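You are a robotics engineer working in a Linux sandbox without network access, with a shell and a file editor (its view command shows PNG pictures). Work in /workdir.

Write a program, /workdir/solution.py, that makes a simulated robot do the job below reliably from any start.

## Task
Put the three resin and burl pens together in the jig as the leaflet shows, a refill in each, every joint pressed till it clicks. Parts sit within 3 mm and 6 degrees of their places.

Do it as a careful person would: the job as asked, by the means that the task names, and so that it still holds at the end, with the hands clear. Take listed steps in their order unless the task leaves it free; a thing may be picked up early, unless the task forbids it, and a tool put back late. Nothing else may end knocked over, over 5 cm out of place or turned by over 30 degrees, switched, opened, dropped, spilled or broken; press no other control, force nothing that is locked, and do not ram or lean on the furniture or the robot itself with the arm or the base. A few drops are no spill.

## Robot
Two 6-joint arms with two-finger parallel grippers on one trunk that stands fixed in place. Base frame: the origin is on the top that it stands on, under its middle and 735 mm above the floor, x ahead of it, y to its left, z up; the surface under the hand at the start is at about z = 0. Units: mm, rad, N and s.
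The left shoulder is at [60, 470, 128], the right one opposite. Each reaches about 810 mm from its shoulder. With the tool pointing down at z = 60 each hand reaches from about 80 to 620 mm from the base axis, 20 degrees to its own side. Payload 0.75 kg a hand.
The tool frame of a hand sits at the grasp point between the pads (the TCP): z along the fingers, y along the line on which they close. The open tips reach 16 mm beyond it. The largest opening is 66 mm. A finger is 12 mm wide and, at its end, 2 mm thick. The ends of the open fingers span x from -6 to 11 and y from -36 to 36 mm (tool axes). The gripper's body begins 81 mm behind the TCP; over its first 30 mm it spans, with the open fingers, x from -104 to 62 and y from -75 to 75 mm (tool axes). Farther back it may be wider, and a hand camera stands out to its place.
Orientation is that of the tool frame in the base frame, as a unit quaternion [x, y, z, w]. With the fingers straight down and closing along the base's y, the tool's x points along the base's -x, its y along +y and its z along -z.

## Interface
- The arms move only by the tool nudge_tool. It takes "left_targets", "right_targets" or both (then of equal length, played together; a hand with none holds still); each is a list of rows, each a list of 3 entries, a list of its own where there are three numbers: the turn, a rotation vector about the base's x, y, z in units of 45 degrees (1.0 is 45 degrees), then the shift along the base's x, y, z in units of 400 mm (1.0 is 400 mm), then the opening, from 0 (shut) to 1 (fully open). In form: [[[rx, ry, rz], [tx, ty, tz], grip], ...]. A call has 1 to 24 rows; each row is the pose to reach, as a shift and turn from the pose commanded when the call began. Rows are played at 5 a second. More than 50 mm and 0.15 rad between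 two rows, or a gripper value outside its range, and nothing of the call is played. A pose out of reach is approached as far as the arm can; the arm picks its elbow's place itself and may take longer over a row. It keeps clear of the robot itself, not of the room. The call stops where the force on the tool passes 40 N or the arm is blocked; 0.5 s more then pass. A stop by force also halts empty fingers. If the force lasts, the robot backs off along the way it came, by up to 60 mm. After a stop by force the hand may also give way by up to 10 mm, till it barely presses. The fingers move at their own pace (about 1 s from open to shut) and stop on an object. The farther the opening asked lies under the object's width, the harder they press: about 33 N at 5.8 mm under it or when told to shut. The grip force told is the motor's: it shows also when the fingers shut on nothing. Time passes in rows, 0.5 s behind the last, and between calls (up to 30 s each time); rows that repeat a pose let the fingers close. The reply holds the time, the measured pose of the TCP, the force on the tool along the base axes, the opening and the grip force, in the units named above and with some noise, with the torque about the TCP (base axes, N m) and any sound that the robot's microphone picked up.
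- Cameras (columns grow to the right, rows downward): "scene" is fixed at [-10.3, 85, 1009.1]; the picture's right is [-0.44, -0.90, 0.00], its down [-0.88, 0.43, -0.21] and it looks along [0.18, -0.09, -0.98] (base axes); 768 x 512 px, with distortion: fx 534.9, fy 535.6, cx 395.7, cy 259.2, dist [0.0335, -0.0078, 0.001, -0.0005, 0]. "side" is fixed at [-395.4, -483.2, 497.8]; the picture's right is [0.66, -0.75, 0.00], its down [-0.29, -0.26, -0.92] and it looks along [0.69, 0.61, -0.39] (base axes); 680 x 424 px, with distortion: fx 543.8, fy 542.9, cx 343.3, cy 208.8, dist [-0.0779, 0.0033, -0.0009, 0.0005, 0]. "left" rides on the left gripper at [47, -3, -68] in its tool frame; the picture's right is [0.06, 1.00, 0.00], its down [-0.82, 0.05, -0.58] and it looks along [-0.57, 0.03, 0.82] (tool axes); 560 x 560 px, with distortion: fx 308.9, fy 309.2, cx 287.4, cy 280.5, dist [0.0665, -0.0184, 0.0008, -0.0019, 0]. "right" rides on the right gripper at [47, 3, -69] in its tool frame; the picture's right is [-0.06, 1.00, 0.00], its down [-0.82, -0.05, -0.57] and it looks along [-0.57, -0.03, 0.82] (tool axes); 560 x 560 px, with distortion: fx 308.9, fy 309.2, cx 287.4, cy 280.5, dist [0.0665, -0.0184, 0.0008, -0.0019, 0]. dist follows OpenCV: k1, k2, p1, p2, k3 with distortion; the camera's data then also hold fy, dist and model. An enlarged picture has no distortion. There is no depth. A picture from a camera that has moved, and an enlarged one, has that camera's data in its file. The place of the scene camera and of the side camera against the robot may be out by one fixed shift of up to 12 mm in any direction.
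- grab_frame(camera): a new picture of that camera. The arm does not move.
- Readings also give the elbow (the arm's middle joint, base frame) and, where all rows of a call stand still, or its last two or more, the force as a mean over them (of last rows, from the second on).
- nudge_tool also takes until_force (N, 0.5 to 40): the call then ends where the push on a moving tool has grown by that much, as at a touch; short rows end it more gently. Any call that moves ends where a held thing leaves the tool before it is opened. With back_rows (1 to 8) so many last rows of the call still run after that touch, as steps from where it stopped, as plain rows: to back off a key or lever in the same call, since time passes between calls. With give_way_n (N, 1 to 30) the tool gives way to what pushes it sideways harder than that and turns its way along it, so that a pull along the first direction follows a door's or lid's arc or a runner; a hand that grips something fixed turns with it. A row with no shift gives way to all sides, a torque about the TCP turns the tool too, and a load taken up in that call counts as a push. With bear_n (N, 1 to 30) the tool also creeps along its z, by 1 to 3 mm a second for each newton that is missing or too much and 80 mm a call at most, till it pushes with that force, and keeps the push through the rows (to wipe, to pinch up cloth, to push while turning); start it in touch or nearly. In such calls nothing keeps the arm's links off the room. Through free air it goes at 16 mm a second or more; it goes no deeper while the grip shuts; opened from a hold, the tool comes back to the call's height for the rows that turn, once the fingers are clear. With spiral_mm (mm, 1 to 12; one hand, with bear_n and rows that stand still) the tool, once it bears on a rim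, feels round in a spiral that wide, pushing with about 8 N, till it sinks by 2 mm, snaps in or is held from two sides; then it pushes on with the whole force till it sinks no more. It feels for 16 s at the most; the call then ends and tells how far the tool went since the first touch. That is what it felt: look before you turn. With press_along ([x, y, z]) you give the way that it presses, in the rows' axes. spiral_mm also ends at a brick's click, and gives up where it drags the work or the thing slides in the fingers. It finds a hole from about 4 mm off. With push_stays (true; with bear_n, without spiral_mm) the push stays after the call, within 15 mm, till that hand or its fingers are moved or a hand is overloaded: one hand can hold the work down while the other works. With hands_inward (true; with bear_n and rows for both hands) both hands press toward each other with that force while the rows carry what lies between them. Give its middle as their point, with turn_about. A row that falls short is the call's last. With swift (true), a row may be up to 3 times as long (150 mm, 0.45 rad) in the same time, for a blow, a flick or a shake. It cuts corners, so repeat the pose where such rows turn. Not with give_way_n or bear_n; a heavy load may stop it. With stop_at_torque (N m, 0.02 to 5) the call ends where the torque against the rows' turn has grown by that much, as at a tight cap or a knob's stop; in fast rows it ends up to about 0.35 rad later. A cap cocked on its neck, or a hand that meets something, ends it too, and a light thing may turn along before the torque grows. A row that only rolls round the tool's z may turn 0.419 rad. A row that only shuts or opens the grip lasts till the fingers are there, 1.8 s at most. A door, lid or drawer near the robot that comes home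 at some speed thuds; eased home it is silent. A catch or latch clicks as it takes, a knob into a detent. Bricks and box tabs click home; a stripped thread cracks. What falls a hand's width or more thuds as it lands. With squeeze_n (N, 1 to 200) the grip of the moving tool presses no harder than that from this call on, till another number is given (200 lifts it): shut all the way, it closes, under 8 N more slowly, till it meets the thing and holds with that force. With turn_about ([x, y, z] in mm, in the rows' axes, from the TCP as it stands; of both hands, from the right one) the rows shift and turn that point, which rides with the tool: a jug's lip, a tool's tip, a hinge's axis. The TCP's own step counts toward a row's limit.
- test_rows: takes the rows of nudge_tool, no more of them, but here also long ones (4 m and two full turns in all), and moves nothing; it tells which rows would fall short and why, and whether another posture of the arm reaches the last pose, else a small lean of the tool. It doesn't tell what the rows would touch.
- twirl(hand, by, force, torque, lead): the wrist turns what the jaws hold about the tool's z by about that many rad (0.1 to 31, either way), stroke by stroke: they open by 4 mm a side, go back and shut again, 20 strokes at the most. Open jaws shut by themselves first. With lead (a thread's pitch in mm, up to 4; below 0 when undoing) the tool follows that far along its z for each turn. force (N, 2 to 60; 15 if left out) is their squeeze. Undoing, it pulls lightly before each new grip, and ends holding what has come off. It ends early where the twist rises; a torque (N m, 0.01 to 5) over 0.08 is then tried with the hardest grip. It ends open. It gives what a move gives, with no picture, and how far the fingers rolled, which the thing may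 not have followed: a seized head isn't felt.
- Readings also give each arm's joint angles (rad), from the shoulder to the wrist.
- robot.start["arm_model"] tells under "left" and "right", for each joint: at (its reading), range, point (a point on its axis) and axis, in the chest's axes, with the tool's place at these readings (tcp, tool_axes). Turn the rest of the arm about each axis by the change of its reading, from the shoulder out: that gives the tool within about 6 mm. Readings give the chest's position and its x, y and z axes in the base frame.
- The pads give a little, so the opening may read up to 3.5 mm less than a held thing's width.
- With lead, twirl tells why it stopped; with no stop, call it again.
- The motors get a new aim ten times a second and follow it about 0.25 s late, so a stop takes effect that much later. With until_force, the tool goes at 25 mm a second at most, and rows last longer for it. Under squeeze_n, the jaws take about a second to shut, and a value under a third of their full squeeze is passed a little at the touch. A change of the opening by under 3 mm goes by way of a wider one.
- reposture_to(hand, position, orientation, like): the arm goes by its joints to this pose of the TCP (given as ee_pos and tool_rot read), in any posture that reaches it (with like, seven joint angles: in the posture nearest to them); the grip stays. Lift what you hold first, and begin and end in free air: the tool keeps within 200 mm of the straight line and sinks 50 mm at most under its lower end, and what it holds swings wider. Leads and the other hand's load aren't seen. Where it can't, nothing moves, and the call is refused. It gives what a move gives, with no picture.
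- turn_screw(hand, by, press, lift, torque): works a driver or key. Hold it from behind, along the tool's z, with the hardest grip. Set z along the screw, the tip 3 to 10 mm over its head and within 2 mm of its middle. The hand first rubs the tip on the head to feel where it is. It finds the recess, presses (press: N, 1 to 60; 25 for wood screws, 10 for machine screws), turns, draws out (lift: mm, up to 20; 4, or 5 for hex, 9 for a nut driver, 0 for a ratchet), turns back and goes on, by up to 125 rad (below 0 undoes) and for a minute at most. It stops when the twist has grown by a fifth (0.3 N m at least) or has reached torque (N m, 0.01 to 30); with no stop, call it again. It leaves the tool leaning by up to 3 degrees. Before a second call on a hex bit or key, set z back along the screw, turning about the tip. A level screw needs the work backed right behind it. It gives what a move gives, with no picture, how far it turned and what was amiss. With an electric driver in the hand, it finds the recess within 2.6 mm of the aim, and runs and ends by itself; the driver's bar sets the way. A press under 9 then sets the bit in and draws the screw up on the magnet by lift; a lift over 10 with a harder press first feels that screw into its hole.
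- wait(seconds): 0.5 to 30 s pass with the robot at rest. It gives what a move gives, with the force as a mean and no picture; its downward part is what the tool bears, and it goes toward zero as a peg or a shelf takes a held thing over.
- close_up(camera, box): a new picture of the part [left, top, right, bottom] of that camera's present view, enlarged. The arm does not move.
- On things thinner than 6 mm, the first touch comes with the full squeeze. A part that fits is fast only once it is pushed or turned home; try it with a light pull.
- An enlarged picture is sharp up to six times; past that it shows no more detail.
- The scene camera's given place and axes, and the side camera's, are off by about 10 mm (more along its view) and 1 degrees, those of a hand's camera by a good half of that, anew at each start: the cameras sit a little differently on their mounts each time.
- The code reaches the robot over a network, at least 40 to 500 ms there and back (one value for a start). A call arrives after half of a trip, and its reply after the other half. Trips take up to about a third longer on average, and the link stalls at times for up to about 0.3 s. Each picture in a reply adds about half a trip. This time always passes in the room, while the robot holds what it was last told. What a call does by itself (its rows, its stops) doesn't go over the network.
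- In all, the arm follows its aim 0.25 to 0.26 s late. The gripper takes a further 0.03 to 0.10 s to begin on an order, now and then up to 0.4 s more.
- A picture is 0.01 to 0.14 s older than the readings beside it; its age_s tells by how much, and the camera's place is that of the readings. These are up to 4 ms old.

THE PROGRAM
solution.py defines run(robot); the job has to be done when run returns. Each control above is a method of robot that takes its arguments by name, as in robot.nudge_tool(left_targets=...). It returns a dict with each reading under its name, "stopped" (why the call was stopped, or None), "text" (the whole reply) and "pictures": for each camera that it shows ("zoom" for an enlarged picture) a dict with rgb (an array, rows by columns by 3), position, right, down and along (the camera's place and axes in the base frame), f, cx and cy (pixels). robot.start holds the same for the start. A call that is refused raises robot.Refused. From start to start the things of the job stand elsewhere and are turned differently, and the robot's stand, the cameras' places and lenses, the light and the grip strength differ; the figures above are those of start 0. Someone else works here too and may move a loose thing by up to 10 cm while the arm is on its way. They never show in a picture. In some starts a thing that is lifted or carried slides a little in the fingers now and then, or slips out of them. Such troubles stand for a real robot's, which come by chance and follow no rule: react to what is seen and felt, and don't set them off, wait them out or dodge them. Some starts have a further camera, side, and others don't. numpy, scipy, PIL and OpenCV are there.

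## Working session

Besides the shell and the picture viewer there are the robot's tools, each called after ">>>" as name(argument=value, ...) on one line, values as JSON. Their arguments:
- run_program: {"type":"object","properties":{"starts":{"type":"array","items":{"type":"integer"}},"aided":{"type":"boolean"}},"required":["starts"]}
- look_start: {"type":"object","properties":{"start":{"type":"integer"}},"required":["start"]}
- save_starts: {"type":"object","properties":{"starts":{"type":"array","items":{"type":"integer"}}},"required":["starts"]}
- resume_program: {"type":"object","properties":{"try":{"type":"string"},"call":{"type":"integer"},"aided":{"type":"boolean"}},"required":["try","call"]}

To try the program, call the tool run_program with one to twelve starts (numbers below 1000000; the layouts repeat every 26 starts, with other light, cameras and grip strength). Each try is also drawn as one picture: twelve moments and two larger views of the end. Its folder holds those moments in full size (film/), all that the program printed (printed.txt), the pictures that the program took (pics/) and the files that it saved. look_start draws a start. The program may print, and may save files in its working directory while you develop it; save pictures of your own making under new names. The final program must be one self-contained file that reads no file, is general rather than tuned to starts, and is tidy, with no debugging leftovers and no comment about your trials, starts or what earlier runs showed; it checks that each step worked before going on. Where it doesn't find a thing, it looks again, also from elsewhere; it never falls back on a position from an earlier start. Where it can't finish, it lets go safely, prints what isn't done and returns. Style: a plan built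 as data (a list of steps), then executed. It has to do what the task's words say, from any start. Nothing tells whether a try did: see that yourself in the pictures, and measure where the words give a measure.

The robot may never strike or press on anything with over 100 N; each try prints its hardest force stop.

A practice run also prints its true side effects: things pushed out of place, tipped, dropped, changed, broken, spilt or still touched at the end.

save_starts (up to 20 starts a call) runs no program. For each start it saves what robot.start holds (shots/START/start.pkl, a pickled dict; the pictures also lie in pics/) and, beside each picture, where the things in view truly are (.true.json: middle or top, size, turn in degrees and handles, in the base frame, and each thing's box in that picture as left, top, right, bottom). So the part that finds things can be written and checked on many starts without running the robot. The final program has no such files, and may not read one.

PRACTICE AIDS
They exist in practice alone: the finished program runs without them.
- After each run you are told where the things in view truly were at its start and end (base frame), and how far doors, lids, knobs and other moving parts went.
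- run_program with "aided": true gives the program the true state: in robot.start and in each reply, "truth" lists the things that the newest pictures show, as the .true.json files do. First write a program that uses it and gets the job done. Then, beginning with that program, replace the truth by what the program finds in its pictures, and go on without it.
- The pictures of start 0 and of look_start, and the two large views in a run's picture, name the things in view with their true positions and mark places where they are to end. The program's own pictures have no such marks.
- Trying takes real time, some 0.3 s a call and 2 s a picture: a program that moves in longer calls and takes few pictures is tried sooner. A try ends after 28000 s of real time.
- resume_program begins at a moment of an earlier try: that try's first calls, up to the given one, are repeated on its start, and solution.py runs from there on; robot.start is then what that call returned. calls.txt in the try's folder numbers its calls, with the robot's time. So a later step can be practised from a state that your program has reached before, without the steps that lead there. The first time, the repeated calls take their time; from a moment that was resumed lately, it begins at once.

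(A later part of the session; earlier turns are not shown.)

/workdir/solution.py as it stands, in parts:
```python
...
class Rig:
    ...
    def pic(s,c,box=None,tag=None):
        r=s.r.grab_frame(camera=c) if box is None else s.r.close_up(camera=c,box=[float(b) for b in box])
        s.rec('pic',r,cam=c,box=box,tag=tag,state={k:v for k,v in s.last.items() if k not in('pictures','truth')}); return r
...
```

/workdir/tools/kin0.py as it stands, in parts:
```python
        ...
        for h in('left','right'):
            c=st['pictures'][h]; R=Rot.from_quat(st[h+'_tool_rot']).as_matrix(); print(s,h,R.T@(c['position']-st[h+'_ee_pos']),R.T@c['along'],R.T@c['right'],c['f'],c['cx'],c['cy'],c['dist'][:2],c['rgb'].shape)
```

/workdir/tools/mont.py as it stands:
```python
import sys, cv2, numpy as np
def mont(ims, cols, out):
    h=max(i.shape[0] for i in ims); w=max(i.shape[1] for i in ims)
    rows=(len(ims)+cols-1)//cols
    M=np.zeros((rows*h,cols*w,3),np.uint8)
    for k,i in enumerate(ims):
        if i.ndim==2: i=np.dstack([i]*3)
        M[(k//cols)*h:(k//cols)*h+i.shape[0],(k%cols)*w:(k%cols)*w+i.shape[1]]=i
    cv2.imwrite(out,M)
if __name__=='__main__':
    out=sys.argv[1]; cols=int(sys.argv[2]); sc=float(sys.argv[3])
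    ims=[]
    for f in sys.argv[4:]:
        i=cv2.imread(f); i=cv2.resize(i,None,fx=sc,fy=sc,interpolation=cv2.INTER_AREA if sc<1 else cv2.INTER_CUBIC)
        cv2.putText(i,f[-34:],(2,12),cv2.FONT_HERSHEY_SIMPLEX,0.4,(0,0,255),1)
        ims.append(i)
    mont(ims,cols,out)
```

```bash
cd /workdir; mkdir -p src; cat > src/a_geometry.py <<'E'
"""Assemble the three pens in the jig, as the leaflet shows.

All places are in the board's frame (mm): x away from the robot, y to its left, z up from the
table.  Every picture is matched against a model of the board, which tells where its camera truly
is and keeps each arm calibrated.  Parts are measured in the same way, as turned shapes.
"""
import math
from dataclasses import dataclass, field

import cv2
import numpy as np
from scipy.spatial.transform import Rotation

# ------------------------------------------------------------------------------------ geometry

UP = np.array([0.0, 0.0, 1.0])


def turn(vector):
    return cv2.Rodrigues(np.asarray(vector, float))[0]


def turn_vector(matrix):
    return Rotation.from_matrix(matrix).as_rotvec()


def unit(vectors):
    return vectors / (np.linalg.norm(vectors, axis=-1, keepdims=True) + 1e-12)


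def pose(position=(0.0, 0.0, 0.0), rotation=None):
    matrix = np.eye(4)
    matrix[:3, 3] = position
    if rotation is not None:
        matrix[:3, :3] = rotation
    return matrix


def inverse(frame):
    return pose(-frame[:3, :3].T @ frame[:3, 3], frame[:3, :3].T)


def carry(frame, points):
    return np.asarray(points, float) @ frame[:3, :3].T + frame[:3, 3]


def stepped(frame, step):
    """The frame after a step (turn, shift) given in its own axes."""
    return frame @ pose(step[3:], turn(step[:3]))


def step_between(start, end):
    relative = inverse(start) @ end
    return np.r_[turn_vector(relative[:3, :3]), relative[:3, 3]]


def shifted(frame, shift):
    return pose(shift) @ frame


def blend(start, end, share):
    return stepped(start, step_between(start, end) * share)


def lean(frame):
    """Angle of the frame's z against the vertical, in degrees."""
    return math.degrees(math.acos(np.clip(frame[2, 2], -1, 1)))


def frame_along(position, axis, heading=(1.0, 0.0, 0.0)):
    """A frame with z along the axis and x as near to the heading as it can be."""
    z = unit(np.asarray(axis, float))
    y = np.cross(z, heading)
    y = unit(y if np.linalg.norm(y) > 1e-3 else np.cross(z, [0.3, 0.5, 0.8]))
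    return pose(position, np.column_stack([np.cross(y, z), y, z]))


def hand_pose(position, heading, tilt=0.0):
    """The tool pointing down, its camera behind it as seen along the heading (degrees).

    A tilt swings the fingers forward along the heading, so that the camera comes down.
    """
    rotation = turn([0, 0, math.radians(heading)]) @ turn([0, -math.radians(tilt), 0])
    return pose(position, rotation @ np.diag([-1.0, 1.0, -1.0]))


def spread(turn_deg, shift_mm):
    """Information matrix of a pose known to these standard deviations."""
    sigma = np.r_[np.radians(np.broadcast_to(turn_deg, 3)), np.broadcast_to(shift_mm, 3)]
    return np.diag(sigma ** -2.0)


E
cat > src/b_picture.py <<'E'
# ------------------------------------------------------------------------------------ pictures

class Picture:
    """A camera picture with its lens.  `told` is the reported camera pose, `pose` the true one."""

    def __init__(self, data):
        self.rgb = np.asarray(data["rgb"])
        self.smooth = cv2.GaussianBlur(self.rgb.astype(np.float32), (0, 0), 0.7)
        self.size = np.array(self.rgb.shape[1::-1])
        self.focal = np.array([data["f"], data.get("fy", data["f"])], float)
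        self.centre = np.array([data["cx"], data["cy"]], float)
        self.distortion = np.array(data.get("dist", np.zeros(5)), float)
        axes = np.column_stack([data["right"], data["down"], data["along"]])
        self.told = pose(data["position"], Rotation.from_matrix(axes).as_matrix())
        self.pose = self.told.copy()
        self.hidden = np.zeros(self.rgb.shape[:2], np.uint8)

    def pixels(self, points):
        """Pixels of points given in the camera's own frame."""
        depth = np.maximum(points[..., 2], 1.0)
        x, y = points[..., 0] / depth, points[..., 1] / depth
        k1, k2, p1, p2, _ = self.distortion
        r2 = np.minimum(x * x + y * y, 2.2)
        gain = 1 + k1 * r2 + k2 * r2 * r2
        bent = np.stack([x * gain + 2 * p1 * x * y + p2 * (r2 + 2 * x * x),
                         y * gain + 2 * p2 * x * y + p1 * (r2 + 2 * y * y)], -1)
        return bent * self.focal + self.centre

    def project(self, points):
        return self.pixels(carry(inverse(self.pose), points))

    def rays(self, pixels):
        lens = np.array([[self.focal[0], 0, self.centre[0]], [0, self.focal[1], self.centre[1]],
                         [0, 0, 1]])
        flat = cv2.undistortPoints(np.asarray(pixels, float).reshape(-1, 1, 2), lens,
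                                   self.distortion).reshape(-1, 2)
        return unit(np.column_stack([flat, np.ones(len(flat))])) @ self.pose[:3, :3].T

    def on_level(self, pixels, height):
        rays, eye = self.rays(pixels), self.pose[:3, 3]
        return eye + rays * ((height - eye[2]) / np.minimum(rays[:, 2:], -1e-3))

    def shows(self, pixels, border=3):
        inside = np.all((pixels > border) & (pixels < self.size - 1 - border), axis=-1)
        column, row = np.moveaxis(np.where(inside[..., None], pixels, 0).astype(int), -1, 0)
        return inside & (self.hidden[row, column] == 0)

    def sample(self, pixels, image=None):
        grid = np.asarray(pixels, np.float32)
        rows = grid.reshape(-1, grid.shape[-2], 2)
        values = cv2.remap(self.smooth if image is None else image, rows, None, cv2.INTER_LINEAR,
                           borderMode=cv2.BORDER_REPLICATE)
        return values.reshape(*grid.shape[:-1], -1)

    def hide(self, pixels, margin=3):
        """Mark the convex hull of these pixels as not showing the scene."""
        hull = cv2.convexHull(np.clip(pixels, -1e4, 1e4).astype(np.int32))
        cv2.fillConvexPoly(self.hidden, hull, 1)
        cv2.polylines(self.hidden, [hull], True, 1, max(1, int(2 * margin)))


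@dataclass
class Outline:
    """Points on a model's visible edges, in the model's frame.

    Seen from the camera, the body lies to the left of the tangent.  `contrast` weighs the colour
    channels so that the sum rises into the body; all zeros stand for any change of colour.
    """
    points: np.ndarray
    tangents: np.ndarray
    contrast: np.ndarray


@dataclass
class Match:
    pose: np.ndarray          # of the model, in the camera's frame
    information: np.ndarray   # what the picture alone tells about a step of that pose
    found: int                # edge points that fit
    expected: int             # edge points that should show

    @property
    def share(self):
        return self.found / max(self.expected, 1)


def edge_profiles(picture, model_pose, outline, reach):
    """Edge strength across each shown outline point: points, pixels, normals, offsets, strength."""
    seen = carry(model_pose, outline.points)
    pixels = picture.pixels(seen)
    keep = picture.shows(pixels) & (seen[:, 2] > 15)
    points, pixels, contrast = outline.points[keep], pixels[keep], outline.contrast[keep]
    along = unit(picture.pixels(carry(model_pose, points + 0.05 * outline.tangents[keep])) - pixels)
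    across = np.column_stack([along[:, 1], -along[:, 0]])
    offsets = np.arange(-reach - 1.0, reach + 1.01, 0.5)
    if not len(points):
        return points, pixels, across, offsets[1:-1], np.zeros((0, len(offsets) - 2))
    line = pixels[:, None] + across[:, None] * offsets[:, None]
    colour = sum(picture.sample(line + side * along[:, None]) for side in (-1.5, 0, 1.5)) / 3
    change = (colour[:, 2:] - colour[:, :-2]) / (colour.mean(1, keepdims=True) + 8)
    strength = np.where(contrast.any(1)[:, None], np.einsum("nsc,nc->ns", change, contrast),
                        np.sqrt((change ** 2).mean(2)))
    return points, pixels, across, offsets[1:-1], strength


def pose_slopes(picture, model_pose, points, across):
    """How far each point moves across its edge, in pixels, for a step of the model's pose."""
    here = picture.pixels(carry(model_pose, points))
    sizes = np.array([1e-4] * 3 + [1e-2] * 3)
    moved = [picture.pixels(carry(stepped(model_pose, step), points)) for step in np.diag(sizes)]
    return np.column_stack([((there - here) * across).sum(1) for there in moved]) / sizes


def match_edges(picture, outline_for, guess, trust, reaches, start=None, noise=0.5):
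    """Fit a model's pose in the camera's frame to the picture's edges.

    `trust` is the information matrix of the guess, `reaches` the search widths (pixels) from
    coarse to fine, and `outline_for(eye)` gives the edges visible from a point of the model's frame.
    """
    current = guess if start is None else start
    result = Match(current, np.zeros((6, 6)), 0, 0)
    for reach in reaches:
        outline = outline_for(inverse(current)[:3, 3])
        points, pixels, across, offsets, strength = edge_profiles(picture, current, outline, reach)
        rows = np.arange(len(points))
        favoured = np.minimum(strength, 0.12 + 0.25 * strength) * np.exp(-0.7 * (offsets / reach) ** 2)
        peaks = (strength[:, 1:-1] >= strength[:, :-2]) & (strength[:, 1:-1] >= strength[:, 2:])
        best = (favoured[:, 1:-1] * peaks).argmax(1) + 1
        before, peak, after = (strength[rows, best + side] for side in (-1, 0, 1))
        sharp = (peak > 0.025) & (peak >= before) & (peak >= after)
        if sharp.sum() < 8:
            return Match(current, np.zeros((6, 6)), 0, len(points))
        offset = offsets[best] + 0.25 * (before - after) / np.minimum(before - 2 * peak + after, -1e-6)
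        targets = (pixels + across * offset[:, None])[sharp]
        points, across = points[sharp], across[sharp]
        width = max(noise, reach / 6)
        for _ in range(4):
            misses = ((targets - picture.pixels(carry(current, points))) * across).sum(1)
            slopes = pose_slopes(picture, current, points, across)
            weights = 0.25 / (width ** 2 + misses ** 2)
            information = slopes.T @ (slopes * weights[:, None])
            pull = slopes.T @ (weights * misses) - trust @ step_between(guess, current)
            current = stepped(current, np.linalg.solve(information + trust, pull))
        result = Match(current, information, int((np.abs(misses) < 1.6 * width).sum()), len(rows))
    return result


E
cat > src/c_board.py <<'E'
# ------------------------------------------------------------------------------------ the board

BOARD_TOP, JIG_TOP = 18.0, 52.0
HOLE_X, DOT_X, STATION_Y = -19.0, -43.0, (62.0, 0.0, -62.0)
RACK_X, RACK_Y = 73.0, (160.0, 212.0, 264.0)

WOODEN, GREY, DARKER, WHITE, LIGHTER = ((1, 0, -1), (-1, 0, 1), (-0.33, -0.34, -0.33), (0, 0, 1),
                                        (0.33, 0.34, 0.33))
PAINTED = (0.0, 0.0, 0.0)

# Lower corner, upper corner, and how the block stands out from what lies round it.
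BLOCKS = (
    ((-109.8, -319.5, 0.0), (138.9, 319.5, BOARD_TOP), WOODEN),
    ((-69.5, -104.6, BOARD_TOP), (19.4, 104.6, 25.9), GREY),
    ((-55.0, -95.0, 26.0), (5.0, 95.0, JIG_TOP), WOODEN),
    ((-87.0, 140.0, BOARD_TOP), (-59.0, 284.0, 41.2), DARKER),
    ((59.0, 140.0, BOARD_TOP), (87.0, 284.0, 29.0), DARKER),
    ((59.0, -284.0, BOARD_TOP), (87.0, -140.0, 51.8), DARKER),
)
LABELS = [(x, y) for x in (-98.0, -25.0, 48.0) for y in (-212.0, 212.0)]
LABEL_HALF = (7.05, 50.05)


def board_edges():
    """Columns of: point, tangent, normal of the face to its left, to its right, contrast."""
    rows = []

    def line(a, b, left, right, contrast, gap):
        a, b = np.array(a, float), np.array(b, float)
        count = max(3, int(np.linalg.norm(b - a) / gap))
        rows.extend((a + (b - a) * (i + 0.5) / count, unit(b - a), left, right, contrast)
                    for i in range(count))

    def corners(low, high):
        ring = [(low[0], low[1]), (high[0], low[1]), (high[0], high[1]), (low[0], high[1])]
        return zip(ring, ring[1:] + ring[:1])

    sides = [(0, -1, 0), (1, 0, 0), (0, 1, 0), (-1, 0, 0)]
    for low, high, contrast in BLOCKS:
        gap = 10.0 if low[2] == 0 else 6.0
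        for i, (a, b) in enumerate(corners(low, high)):
            line((*a, high[2]), (*b, high[2]), UP, sides[i], contrast, gap)
            line((*b, low[2]), (*a, low[2]), -UP, sides[i], contrast, gap)
            if high[2] - low[2] > 10:
                line((*a, high[2]), (*a, low[2]), sides[i], sides[i - 1], contrast, gap)
    for middle in LABELS:
        for a, b in corners(np.subtract(middle, LABEL_HALF), np.add(middle, LABEL_HALF)):
            line((*a, BOARD_TOP + 0.4), (*b, BOARD_TOP + 0.4), UP, -UP, WHITE, 5.0)
    for y in STATION_Y:
        for x, z, radius, contrast in ((HOLE_X, JIG_TOP, 6.75, DARKER),
                                       (DOT_X, JIG_TOP + 0.3, 5.85, PAINTED)):
            for angle in np.arange(16) * math.pi / 8:
                c, s = math.cos(angle), math.sin(angle)
                rows.append(((x + radius * c, y + radius * s, z), (-s, c, 0), UP, -UP, contrast))
    return [np.array(column, float) for column in zip(*rows)]


BOARD_EDGES = board_edges()


def behind_blocks(points, eye):
    """Which points the board and its blocks hide from the eye."""
    toward = unit(eye - points) + 1e-9
    hidden = np.zeros(len(points), bool)
    for low, high, _ in BLOCKS:
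        a, b = (np.add(low, 0.3) - points) / toward, (np.subtract(high, 0.3) - points) / toward
        enter, leave = np.minimum(a, b).max(1), np.maximum(a, b).min(1)
        hidden |= (enter < leave) & (leave > 1)
    return hidden


def board_outline(eye):
    points, tangents, left, right, contrast = BOARD_EDGES
    toward = unit(eye - points)
    facing_left, facing_right = (left * toward).sum(1), (right * toward).sum(1)
    rim = ((facing_left > 0) != (facing_right > 0)) & (np.maximum(facing_left, facing_right) > 0.15)
    crease = (facing_left > 0.15) & (facing_right > 0.15) & (left[:, 2] > 0.5)
    keep = (rim | crease) & ~behind_blocks(points, eye)
    tangents = tangents * np.where(facing_left > 0, 1, -1)[:, None]
    contrast = np.where(crease[:, None], LIGHTER, contrast)
    return Outline(points[keep], tangents[keep], contrast[keep])


def search_board(picture, guess, trust, swing):
    """Match the board from many directions of view, up to `swing` rad off the guess."""
    count = max(1, round(swing * picture.focal[0] / 11))
    angles = np.linspace(-swing, swing, 2 * count + 1)
    starts = [pose(rotation=turn([a, b, 0])) @ guess for a in angles for b in angles]
    rough = [match_edges(picture, board_outline, guess, trust, (10, 6), start) for start in starts]
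    rough.sort(key=lambda match: -match.found)
    fine = [match_edges(picture, board_outline, guess, trust, (6, 4, 3, 2), match.pose)
            for match in rough[:4]]
    return max(fine, key=lambda match: match.found)


def woodiness(rgb):
    level = np.log(rgb.astype(np.float32) + 8)
    return level[..., 0] - level[..., 2]


def find_board(picture):
    """Pose of the board in the base frame by a fixed camera, or None.  Sets the picture's pose."""
    cell, low, high = 4.0, np.array([-200.0, -900.0]), np.array([1000.0, 900.0])
    x, y = np.meshgrid(*(np.arange(a, b, cell) for a, b in zip(low, high)), indexing="ij")
    picture.pose = picture.told
    pixels = picture.project(np.stack([x, y, np.full_like(x, BOARD_TOP)], -1))
    plan = np.clip(woodiness(picture.sample(pixels)), -0.3, 1.2) * picture.shows(pixels)
    u, v = np.meshgrid(*[np.arange(-360, 361, cell)] * 2, indexing="ij")
    candidates = []
    for yaw in np.radians(np.arange(-60, 61, 3)):
        bx, by = u * math.cos(yaw) + v * math.sin(yaw), v * math.cos(yaw) - u * math.sin(yaw)

        def within(block, margin=0.0):
            a, b = np.subtract(block[0], margin), np.add(block[1], margin)
            return (bx > a[0]) & (bx < b[0]) & (by > a[1]) & (by < b[1])

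        wood = within(BLOCKS[0]) & ~(within(BLOCKS[1]) & ~within(BLOCKS[2]))
        bare = within(BLOCKS[0], 24) & ~wood
        template = (wood / wood.sum() - bare / bare.sum()).astype(np.float32)
        _, score, _, (j, i) = cv2.minMaxLoc(cv2.filter2D(plan.astype(np.float32), -1, template))
        candidates.append((score, pose((x[i, j], y[i, j], 0), turn([0, 0, yaw]))))
    candidates.sort(key=lambda candidate: -candidate[0])
    best = max((match_edges(picture, board_outline, inverse(picture.told) @ board,
                            spread((1, 1, 5), 20), (12, 8, 5, 3, 2, 2))
                for _, board in candidates[:4]), key=lambda match: match.found)
    if best.share < 0.3 or best.found < 150:
        return None
    picture.pose = inverse(best.pose)
    board = picture.told @ best.pose
    return pose((*board[:2, 3], 0), turn([0, 0, math.atan2(board[1, 0], board[0, 0])]))


E
cat > tools/lib.py <<'E'
import glob,json,pickle,sys,os,cv2,numpy as np
sys.path.insert(0,'/workdir/tools'); from mont import mont
np.set_printoptions(precision=2,suppress=True,linewidth=200)
exec(compile(''.join(open(f).read() for f in sorted(glob.glob('/workdir/src/*.py'))),'/workdir/view/all.py','exec'))
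open('/workdir/view/all.py','w').write(''.join(open(f).read() for f in sorted(glob.glob('/workdir/src/*.py'))))
def loadpic(f):
    d=json.load(open(f.replace('.png','.json'))); d['rgb']=cv2.imread(f)[...,::-1].copy(); return Picture(d)
def truth(s):
    return json.load(open(f'/workdir/shots/{s}/pics/000_scene.true.json'))['things']
def dyof(s): return [t for t in truth(s) if t['name']=='gold nib'][0]['centre'][1]-160
def dots(im,px,col=(0,0,255),r=1):
    for u in np.reshape(px,(-1,2)):
        if np.all(np.abs(u)<5000): cv2.circle(im,tuple(np.round(u*16).astype(int).tolist()),int(r*16),col,-1,cv2.LINE_AA,4)
    return im
E
cat > tools/t4.py <<'E'
from lib import *
import time
for s in range(40):
    st=pickle.load(open(f'shots/{s}/start.pkl','rb')); o=[]
    for c in('scene','side'):
        p=Picture(st['pictures'][c]); t=time.time(); b=find_board(p)
        o.append(None if b is None else (np.round(b[:2,3]-[290,dyof(s)]).tolist(),round(math.degrees(math.atan2(b[1,0],b[0,0])),1)))
    print(s,o,round(time.time()-t,1),end=' | ')
E
python3 tools/t4.py
```

```text
0 [([12.0, -6.0], -0.0), ([-3.0, 2.0], 0.7)] 0.4 | 1 [([-5.0, 1.0], 0.6), ([-11.0, -49.0], 1.2)] 0.4 | 2 [([1.0, -13.0], -0.6), ([4.0, -58.0], -0.8)] 0.4 | 3 [([-14.0, -19.0], 0.5), ([-2.0, 5.0], -0.1)] 0.4 | 4 [([-0.0, -13.0], -0.2), ([17.0, -67.0], 0.8)] 0.4 | 5 [None, ([18.0, -7.0], -0.4)] 0.4 | 6 [([15.0, -13.0], 0.0), ([-1.0, 12.0], 0.2)] 0.4 | 7 [([5.0, -7.0], -0.1), ([8.0, -2.0], -0.6)] 0.4 | 8 [([-6.0, 17.0], 0.0), None] 0.4 | 9 [([-15.0, -5.0], 0.4), ([18.0, 11.0], 0.4)] 0.4 | 10 [([11.0, 9.0], 0.7), ([-7.0, 8.0], -0.3)] 0.4 | 11 [([-8.0, -14.0], 0.2), ([-16.0, 1.0], 0.4)] 0.4 | 12 [([13.0, -11.0], -0.6), ([6.0, 2.0], 0.1)] 0.4 | 13 [([-1.0, 10.0], 0.3), ([-1.0, 49.0], -2.2)] 0.4 | 14 [([5.0, 11.0],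 0.4), None] 0.4 | 15 [([-6.0, 9.0], 0.0), ([1.0, -4.0], 0.5)] 0.4 | 16 [([-12.0, 13.0], 0.8), ([-6.0, 4.0], -0.0)] 0.4 | 17 [([-6.0, 10.0], -0.4), ([7.0, 8.0], -0.3)] 0.4 | 18 [([-17.0, -16.0], -0.5), None] 0.4 | 19 [([13.0, 14.0], 0.3), ([16.0, -47.0], 2.6)] 0.4 | 20 [([21.0, 15.0], 0.4), ([0.0, 6.0], 0.2)] 0.4 | 21 [([-4.0, -19.0], -0.3), ([-15.0, -1.0], -0.3)] 0.4 | 22 [([-26.0, -24.0], -0.3), ([1.0, -9.0], 0.4)] 0.4 | 23 [([-20.0, -12.0], -0.2), ([-9.0, -61.0], -0.5)] 0.4 | 24 [([-1.0, -20.0], 0.3), None] 0.4 | 25 [([-0.0, 22.0], 0.1), ([-8.0, -3.0], -0.3)] 0.4 | 26 [([-9.0, -14.0], 0.2), ([-12.0, 1.0], 0.3)] 0.4 | 27 [([-5.0, 7.0], 0.7), None] 0.4 | 28 [([-18.0, 13.0], -0.7), None] 0.4 | 29 [([-15.0, -5.0], 0.2), ([1.0, 13.0], 0.1)] 0.4 | 30 [([-23.0, 1.0], -0.2), ([28.0, 12.0], 0.5)] 0.4 | 31 [([5.0, 13.0], 0.6), ([6.0, 7.0], -0.2)] 0.4 | 32 [([8.0, -20.0], -1.0), None] 0.4 | 33 [([2.0, -4.0], -0.5), ([-22.0, 11.0], -0.4)] 0.4 | 34 [([1.0, -7.0], -1.1), ([-1.0, -56.0], 0.8)] 0.4 | 35 [([12.0, -17.0], -0.1), None] 0.4 | 36 [([8.0, -13.0], 0.3), ([-3.0, -58.0], 0.6)] 0.4 | 37 [([24.0, 2.0], 0.7), ([9.0, -74.0], 1.0)] 0.4 | 38 [([-13.0, 3.0], -0.5), ([-7.0, 2.0], -0.2)] 0.4 | 39 [([-7.0, 0.0], -1.1), ([7.0, 2.0], 0.7)] 0.4 | 
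```

```bash
cd /workdir; cat > src/d_kinematics.py <<'E'
# ------------------------------------------------------------------------------------ the arms

MOVING_JOINTS = [0, 1, 3, 4, 5, 6]


class Linkage:
    """An arm with a spherical wrist.  At zero angles it points straight up."""

    def __init__(self, model, chest):
        at, points, axes, limits = (np.array(model[key], float)[MOVING_JOINTS]
                                    for key in ("at", "point", "axis", "range"))
        undone, upright_points, upright_axes = np.eye(4), [], []
        for angle, point, axis in zip(at, points, unit(axes)):
            upright_points.append(carry(undone, point))
            upright_axes.append(undone[:3, :3] @ axis)
            undone = undone @ pose(point) @ pose(rotation=turn(-angle * axis)) @ pose(-point)
        self.signs = np.sign(np.sum(upright_axes, axis=1))
        self.limits = np.sort(limits * self.signs[:, None], axis=1)
        self.shoulder = upright_points[1] + np.round(chest)
        self.upper = upright_points[2] - upright_points[1]
        self.fore = upright_points[4][2] - upright_points[2][2]
        self.hand = carry(undone, model["tcp"])[2] - upright_points[4][2]

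    def frames(self, q):
        """The frame of each link, and last that of the tool, in the base frame."""
        offsets = (self.shoulder, (0, 0, 0), (self.upper[0], 0, self.upper[2]), (0, 0, self.fore),
                   (0, 0, 0), (0, 0, self.hand))
        frame, frames = np.eye(4), []
        for i, (angle, offset) in enumerate(zip(q, offsets)):
            c, s = math.cos(angle), math.sin(angle)
            about_z = i in (0, 3, 5)
            frame = frame @ pose(offset, [[c, -s, 0], [s, c, 0], [0, 0, 1]] if about_z
                                 else [[c, 0, s], [0, 1, 0], [-s, 0, c]])
            frames.append(frame)
        return frames

    def tool(self, q):
        return self.frames(q)[-1]

    def angles(self, tool):
        """Joint angles for a tool pose, elbow up, or None if it lies too far."""
        wrist = tool[:3, 3] - self.hand * tool[:3, 2] - self.shoulder
        upper, bend = math.hypot(self.upper[0], self.upper[2]), math.atan2(self.upper[0], self.upper[2])
        span = np.linalg.norm(wrist)
        cosine = (span ** 2 - upper ** 2 - self.fore ** 2) / (2 * upper * self.fore)
        if abs(cosine) > 0.9995:
            return None
        elbow = math.acos(cosine)
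        swing = math.atan2(wrist[1], wrist[0])
        lift = (math.atan2(math.hypot(wrist[0], wrist[1]), wrist[2]) - bend
                - math.atan2(self.fore * math.sin(elbow), upper + self.fore * cosine))
        rest = turn([0, -(lift + elbow + bend), 0]) @ turn([0, 0, -swing]) @ tool[:3, :3]
        return np.array([swing, lift, elbow + bend, math.atan2(rest[1, 2], rest[0, 2]),
                         math.acos(np.clip(rest[2, 2], -1, 1)), math.atan2(rest[2, 1], -rest[2, 0])])

    def slack(self, q):
        """How far (rad) the angles stay from the joints' ends and from stretched postures."""
        if q is None:
            return -1.0
        stretched = q[2] - math.atan2(self.upper[0], self.upper[2]) - 0.15
        return min((q - self.limits[:, 0]).min(), (self.limits[:, 1] - q).min(), stretched,
                   q[4] - 0.25)

    def leverage(self, q):
        """Gravity's moment about each joint, in units of the hand's weight times a metre."""
        frames = self.frames(q)
        elbow, wrist, tip = (frames[i][:3, 3] for i in (2, 3, 5))
        masses = ((0.6 * elbow + 0.4 * self.shoulder, 0.9, 1), ((elbow + wrist) / 2, 0.8, 2),
                  ((wrist + tip) / 2, 1.0, 5))
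        moments = np.zeros(6)
        for i, frame in enumerate(frames):
            axis = frame[:3, 2 if i in (0, 3, 5) else 1]
            for place, weight, last_joint in masses:
                if i <= last_joint:
                    arm = place - frame[:3, 3]
                    moments[i] += weight * (arm[0] * axis[1] - arm[1] * axis[0]) / 1000
        return moments


class Calibration:
    """Kalman estimate of where an arm's tool and camera truly are, given its motor angles."""

    JOINTS, SAG, MOUNT, BASE = slice(0, 6), slice(6, 12), slice(12, 18), slice(18, 24)
    SIGMA = np.r_[[0.04] * 6, [0.015] * 6, [0.012] * 3, [5.0] * 3, 0.002, 0.002, 0.02, 20.0, 20.0, 2.0]
    STEPS = SIGMA * 1e-3

    def __init__(self, linkage, base, mount):
        self.linkage, self.base, self.told_mount = linkage, base, mount
        self.state = np.zeros(24)
        self.covariance = np.diag(self.SIGMA ** 2)

    def mount(self, state=None):
        return stepped(self.told_mount, (self.state if state is None else state)[self.MOUNT])

    def origin(self, state=None):
        return stepped(self.base, (self.state if state is None else state)[self.BASE])

    def errors(self, q, state):
        return state[self.JOINTS] + state[self.SAG] * self.linkage.leverage(q)

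    def tool(self, q, state=None):
        state = self.state if state is None else state
        return self.origin(state) @ self.linkage.tool(q + self.errors(q, state))

    def camera(self, q, state=None):
        return self.tool(q, state) @ self.mount(state)

    def angles(self, tool):
        """The motor angles that truly put the tool there, or None."""
        q = self.linkage.angles(inverse(self.origin()) @ tool)
        return None if q is None else q - self.errors(q, self.state)

    def travelled(self, angles):
        """Let the estimate age as the joints turn."""
        self.covariance[self.JOINTS, self.JOINTS] += np.diag(2e-8 + 3e-6 * np.abs(angles))

    def predict(self, model):
        """A pose that depends on the state, its slopes, and the information matrix of it."""
        now = model(self.state)
        slopes = np.column_stack([step_between(now, model(self.state + step))
                                  for step in np.diag(self.STEPS)]) / self.STEPS
        floor = np.linalg.inv(spread(0.03, 0.05))
        return now, slopes, np.linalg.inv(slopes @ self.covariance @ slopes.T + floor)

    def correct(self, model, match):
        """Take in a match that began from `predict(model)`."""
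        now, slopes, trust = self.predict(model)
        gain = self.covariance @ slopes.T @ trust
        self.state = self.state + gain @ step_between(now, match.pose)
        narrowed = np.linalg.inv(trust) - np.linalg.inv(trust + match.information)
        self.covariance = self.covariance - gain @ narrowed @ gain.T


E
cat > exp/arm0.py <<'E'
import pickle
FRICTION=np.array([6,11,5,3,4,4])*1e-3
class Arm:
    def __init__(s,robot,name,base,log):
        s.robot,s.name,s.log=robot,name,log; st=robot.start
        s.link=Linkage(st['arm_model'][name],st['chest position']); s.grip=1.
        s.read(robot.wait(seconds=1)); pic=Picture(robot.grab_frame(camera=name)['pictures'][name])
        s.cal=Calibration(s.link,base,inverse(s.told)@pic.told); s.cmd=s.q.copy(); s.bias=np.zeros(6); s.dir=np.zeros(6); s.sure=False
    def read(s,r):
        s.reply=r; s.told=pose(r[s.name+'_ee_pos'],Rotation.from_quat(r[s.name+'_tool_rot']).as_matrix()); s.q=s.link.angles(s.told); s.force=np.array(r[s.name+'_ft_force']); s.width=r[s.name+'_width']
    def play(s,qs,**kw):
        for i in range(0,len(qs),24):
            T0=s.link.tool(s.cmd); rows=[]
            for q in qs[i:i+24]:
                T=s.link.tool(q); rows.append([(turn_vector(T[:3,:3]@T0[:3,:3].T)/(math.pi/4)).tolist(),((T-T0)[:3,3]/400).tolist(),float(s.grip)])
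            q0=s.q; c0=s.cmd; r=s.robot.nudge_tool(**{s.name+'_targets':rows},**kw); s.read(r); s.cmd=qs[i:i+24][-1].copy(); s.cal.travelled(s.q-q0)
            s.log.append(dict(kind='move',hand=s.name,qs=qs[i:i+24],c0=c0,q0=q0,q=s.q,kw=kw,text=r['text'],stopped=r['stopped'],force=s.force,width=s.width,tool=s.tool))
            ex=[x for x in r['text'].split('\n') if not x.startswith(('time','left_','right_','chest','left joints','right joints'))]
            if ex or r['stopped']: print('   !',r['stopped'],ex)
            if r['stopped']: s.cmd=s.q+s.bias; break
        return r
    @property
    def tool(s): return s.cal.tool(s.q)
    def path(s,q1):
        q0=s.cmd; n=1
        while True:
            qs=[q0+(q1-q0)*k/n for k in range(n+1)]; T=[s.link.tool(q) for q in qs]; d=np.array([step_between(a,b) for a,b in zip(T,T[1:])])
            if np.linalg.norm(d[:,3:],axis=1).max()<45 and np.linalg.norm(d[:,:3],axis=1).max()<.14: return qs[1:]
            n+=1
    def go(s,T,hold=1,**kw):
        q=s.cal.angles(T); assert s.link.slack(q)>0,(q,T); d=q-s.q; mv=np.abs(d)>.001
        c=np.where(mv,q+s.bias+FRICTION*np.sign(d),s.cmd); q0=s.q; r=s.play(s.path(c)+[c]*hold,**kw)
        if not r['stopped'] and not kw:
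            went=np.abs(s.q-q0)>.003; s.bias+=np.where(went|(np.abs(d)>.004),.5*(q-s.q),0)
        return r
    def settle(s,T,tol=.7,n=8):
        for i in range(n):
            s.go(T); e=step_between(T,s.tool)
            if np.linalg.norm(e[3:])<tol and np.linalg.norm(e[:3])<.012: break
        return i+1,np.round(e[3:],1),round(math.degrees(np.linalg.norm(e[:3])),1)
    def shot(s,box=None,tag=None):
        r=s.robot.grab_frame(camera=s.name) if box is None else s.robot.close_up(camera=s.name,box=[float(b) for b in box])
        p=Picture(list(r['pictures'].values())[0]); s.q=s.link.angles(p.told@inverse(s.cal.told_mount)); p.pose=s.cal.camera(s.q)
        s.log.append(dict(kind='pic',hand=s.name,tag=tag,q=s.q,pose=p.pose,tool=s.tool,width=s.width,box=box)); return p
    def look(s,tag=None):
        p=s.shot(tag=tag); dark=cv2.morphologyEx((p.rgb.max(2)<60).astype(np.uint8),cv2.MORPH_OPEN,np.ones((9,9))); dark[:200]=0; p.hidden=cv2.dilate(dark,np.ones((9,9)))
        model=lambda x:inverse(s.cal.camera(s.q,x)); g,_,trust=s.cal.predict(model)
        m=match_edges(p,board_outline,g,trust,(8,5,3,2,2)) if s.sure else search_board(p,g,trust,.16)
        t0=s.tool; s.cal.correct(model,m); s.sure=True; p.pose=s.cal.camera(s.q); e=step_between(t0,s.tool); s.log[-1].update(pose=p.pose,tool=s.tool,state=s.cal.state.copy())
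        print('   look',s.name,m.found,m.expected,np.round(np.degrees(e[:3]),2),np.round(e[3:],2)); return p
    def hand(s,w,**kw):
        s.grip=w/66; return s.play([s.cmd]*2,**kw)
def setup(robot):
    log=[]; b=find_board(Picture(robot.start['pictures']['scene'])); A={h:Arm(robot,h,inverse(b),log) for h in('left','right')}; return log,A['left'],A['right']
def done(log,*A): pickle.dump(dict(log=log,cal={a.name:(a.cal.state,a.cal.told_mount,a.cal.base) for a in A}),open('log.pkl','wb'))
E
cat > exp/e3.py <<'E'
def run(robot):
    np.set_printoptions(suppress=True,linewidth=200,precision=2)
    log,L,R=setup(robot)
    try:
        print(L.cal.told_mount,R.cal.told_mount)
        R.go(hand_pose((-20,-300,230),0))
        for p,h,t in [((-20,30,210),0,0),((-30,130,190),-80,20),((-40,200,170),40,0),((-20,40,140),-30,0)]: L.go(hand_pose(p,h,t)); L.look()
        rng=np.random.default_rng(0)
        T=hand_pose((-19,0,130),-30,0); print(L.settle(T))
        for hold in(0,2):
            o=[]
            for i in range(6): L.play([L.cmd]*(1+hold)); o.append(np.round(L.tool[:3,3]-T[:3,3],1).tolist())
            print('hold',hold,o)
        for i in range(8):
            T=hand_pose(np.array([-19,0,130])+rng.normal(0,[3,3,3] if i<4 else [25,25,10]),-30,0); print(L.settle(T,.5,10),L.bias*1000)
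        L.go(hand_pose((-20,170,200),-90,0)); L.look()
        for p,h,t in [((-20,-90,210),20,0),((-40,-200,200),-30,0),((-30,-130,190),80,30),((-20,-90,160),90,50)]: R.go(hand_pose(p,h,t)); R.look()
        for w in(66,40,14,0):
            L.hand(w); L.play([L.cmd]*3); L.shot((140,150,420,430),('fing',w)); R.shot((180,180,420,420) if w==66 else (200,250,400,450),('sidefing',w))
        L.hand(66); R.shot(None,'hand'); L.go(hand_pose((-20,170,200),0,0)); L.look(); R.shot(None,'hand'); R.shot((170,220,410,460),'hand'); R.shot((140,150,420,430),('fing',66))
    finally: done(log,L,R)
E
cat src/*.py exp/arm0.py exp/e3.py > solution.py
```

```text
(no output)
```

>>> run_program(starts=[0])

```text
start 0: the program ran to its end; ended at 152 s after 141 calls; force stops 0; side effects: none; picture: runs/006_start0/film.png
truly, at the start (base frame, mm): gold nib middle [217.0, 185.0, 41.0], turned -90.0 degrees; ink refill middle [363.0, -136.0, 71.0], turned -90.0 degrees; silver nib middle [217.0, 237.0, 41.0], turned -90.0 degrees; ink refill middle [364.0, -188.0, 71.0], turned -90.0 degrees; black nib middle [217.0, 289.0, 41.0], turned -90.0 degrees; ink refill middle [364.0, -239.0, 71.0], turned -90.0 degrees; long teal barrel middle [118.0, 171.0, 29.0], turned -33.0 degrees; gold band middle [363.0, 289.0, 38.0], turned -90.0 degrees; short teal barrel middle [410.0, -177.0, 39.0], turned 100.0 degrees; gold clip cap middle [215.0, -187.0, 46.0], turned -90.0 degrees; long red barrel middle [422.0, 290.0, 47.0], turned 25.0 degrees; silver band middle [363.0, 185.0, 38.0], turned -90.0 degrees; short red barrel middle [279.0, -313.0, 21.0], turned 137.0 degrees; silver clip cap middle [215.0, -239.0, 46.0], turned -90.0 degrees; long purple barrel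 middle [167.0, 58.0, 29.0], turned -35.0 degrees; black band middle [363.0, 237.0, 38.0], turned -90.0 degrees
truly, at the end (base frame, mm): gold nib middle [217.0, 185.0, 41.0], turned -90.0 degrees; ink refill middle [363.0, -136.0, 71.0], turned -90.0 degrees; silver nib middle [217.0, 237.0, 41.0], turned -90.0 degrees; ink refill middle [364.0, -188.0, 71.0], turned -90.0 degrees; black nib middle [217.0, 289.0, 41.0], turned -90.0 degrees; ink refill middle [364.0, -239.0, 71.0], turned -90.0 degrees; long teal barrel middle [118.0, 171.0, 29.0], turned -33.0 degrees; gold band middle [363.0, 289.0, 38.0], turned -90.0 degrees; short teal barrel middle [410.0, -177.0, 39.0], turned 100.0 degrees; gold clip cap middle [215.0, -187.0, 46.0], turned -90.0 degrees; long red barrel middle [422.0, 290.0, 47.0], turned 25.0 degrees; silver band middle [363.0, 185.0, 38.0], turned -90.0 degrees; short red barrel middle [279.0, -313.0, 21.0], turned 137.0 degrees; silver clip cap middle [215.0, -239.0, 46.0], turned -90.0 degrees; long purple barrel middle [167.0, 58.0, 29.0], turned -35.0 degrees; black band middle [363.0, 237.0, 38.0], turned -90.0 degrees
[[  0.06  -0.82  -0.57  47.38]
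 [  1.     0.05   0.04  -3.03]
 [ -0.    -0.57   0.82 -68.71]
 [  0.     0.     0.     1.  ]] [[ -0.06  -0.82  -0.57  47.61]
 [  1.    -0.05  -0.03   2.61]
 [ -0.    -0.57   0.82 -68.7 ]
 [  0.     0.     0.     1.  ]]
   look left 444 464 [-1.01  2.62 -0.58] [-14.67   4.41   3.14]
   look left 543 645 [ 0.16 -0.36 -0.24] [-4.13 -0.94  2.69]
   look left 317 353 [ 0.18 -0.07 -0.09] [-1.16 -0.42 -2.18]
   look left 266 285 [-0.09  0.13 -0.02] [ 0.03  0.55 -0.1 ]
(8, array([-0.9, -1.8, -0.4]), 0.5)
hold 0 [[-0.1, -2.0, 0.6], [-0.2, -2.1, 0.7], [-0.2, -2.1, 0.9], [-0.3, -2.4, 1.1], [-0.4, -2.4, 1.2], [-0.4, -2.4, 1.4]]
hold 2 [[-0.4, -2.5, 1.6], [-0.5, -2.4, 1.9], [-0.5, -2.5, 2.1], [-0.5, -2.5, 2.3], [-0.5, -2.5, 2.5], [-0.5, -2.6, 2.7]]
(10, array([ 2.9, -1.2,  0.5]), 0.7) [ -1.43   4.29 -15.02   3.94  11.68  -3.83]
(10, array([-0.2, -1.1,  0.2]), 0.2) [ -1.76   4.04 -17.4    7.75  10.73  -2.3 ]
(10, array([ 1.5,  0.3, -0. ]), 0.4) [ -4.24   1.55 -16.63   8.83   8.72  -6.37]
(5, array([ 0.4, -0.1,  0.2]), 0.0) [ -2.74   0.41 -16.61   8.83   9.51  -5.57]
(10, array([ 1.7, -0.2,  0.1]), 0.5) [ -1.28   1.45 -16.34   7.27  10.44  -1.53]
(10, array([ 2.9, -1.6,  0.7]), 0.5) [ -0.25   4.44 -21.89   8.04  10.28  -1.81]
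(10, array([-1.4,  0.6, -1. ]), 0.6) [ -4.06   2.   -18.33   8.42  10.48  -4.72]
(10, array([-1.7,  0.7, -0.3]), 0.3) [ -2.86   4.75 -23.38   8.75  13.23  -4.39]
   look left 705 814 [-0.01 -0.01 -0.  ] [-0.39 -0.06  0.07]
   look right 385 416 [ 0.09  1.61 -0.06] [ -9.25 -10.48  -2.44]
   look right 320 339 [ 0.16 -0.46 -0.08] [-4.42 -1.22 -0.64]
   look right 554 640 [ 0.29 -0.06  0.02] [ 2.16 -0.39  0.63]
   look right 451 533 [-0.01  0.02  0.02] [0.61 0.06 0.6 ]
   look left 336 395 [ 0.01 -0.02  0.04] [ 0.06 -0.05 -0.1 ]
```

```bash
cd /workdir; d=$(ls -d runs/* | tail -1); echo $d; head -14 $d/printed.txt;  python3 tools/mont.py view/a.png 4 0.85 $(ls $d/pics/*.png | tail -13 | grep -v left)
```

```text
runs/006_start0
[[  0.06  -0.82  -0.57  47.38]
 [  1.     0.05   0.04  -3.03]
 [ -0.    -0.57   0.82 -68.71]
 [  0.     0.     0.     1.  ]] [[ -0.06  -0.82  -0.57  47.61]
 [  1.    -0.05  -0.03   2.61]
 [ -0.    -0.57   0.82 -68.7 ]
 [  0.     0.     0.     1.  ]]
   look left 444 464 [-1.01  2.62 -0.58] [-14.67   4.41   3.14]
   look left 543 645 [ 0.16 -0.36 -0.24] [-4.13 -0.94  2.69]
   look left 317 353 [ 0.18 -0.07 -0.09] [-1.16 -0.42 -2.18]
   look left 266 285 [-0.09  0.13 -0.02] [ 0.03  0.55 -0.1 ]
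(8, array([-0.9, -1.8, -0.4]), 0.5)
hold 0 [[-0.1, -2.0, 0.6], [-0.2, -2.1, 0.7], [-0.2, -2.1, 0.9], [-0.3, -2.4, 1.1], [-0.4, -2.4, 1.2], [-0.4, -2.4, 1.4]]
hold 2 [[-0.4, -2.5, 1.6], [-0.5, -2.4, 1.9], [-0.5, -2.5, 2.1], [-0.5, -2.5, 2.3], [-0.5, -2.5, 2.5], [-0.5, -2.6, 2.7]]
```

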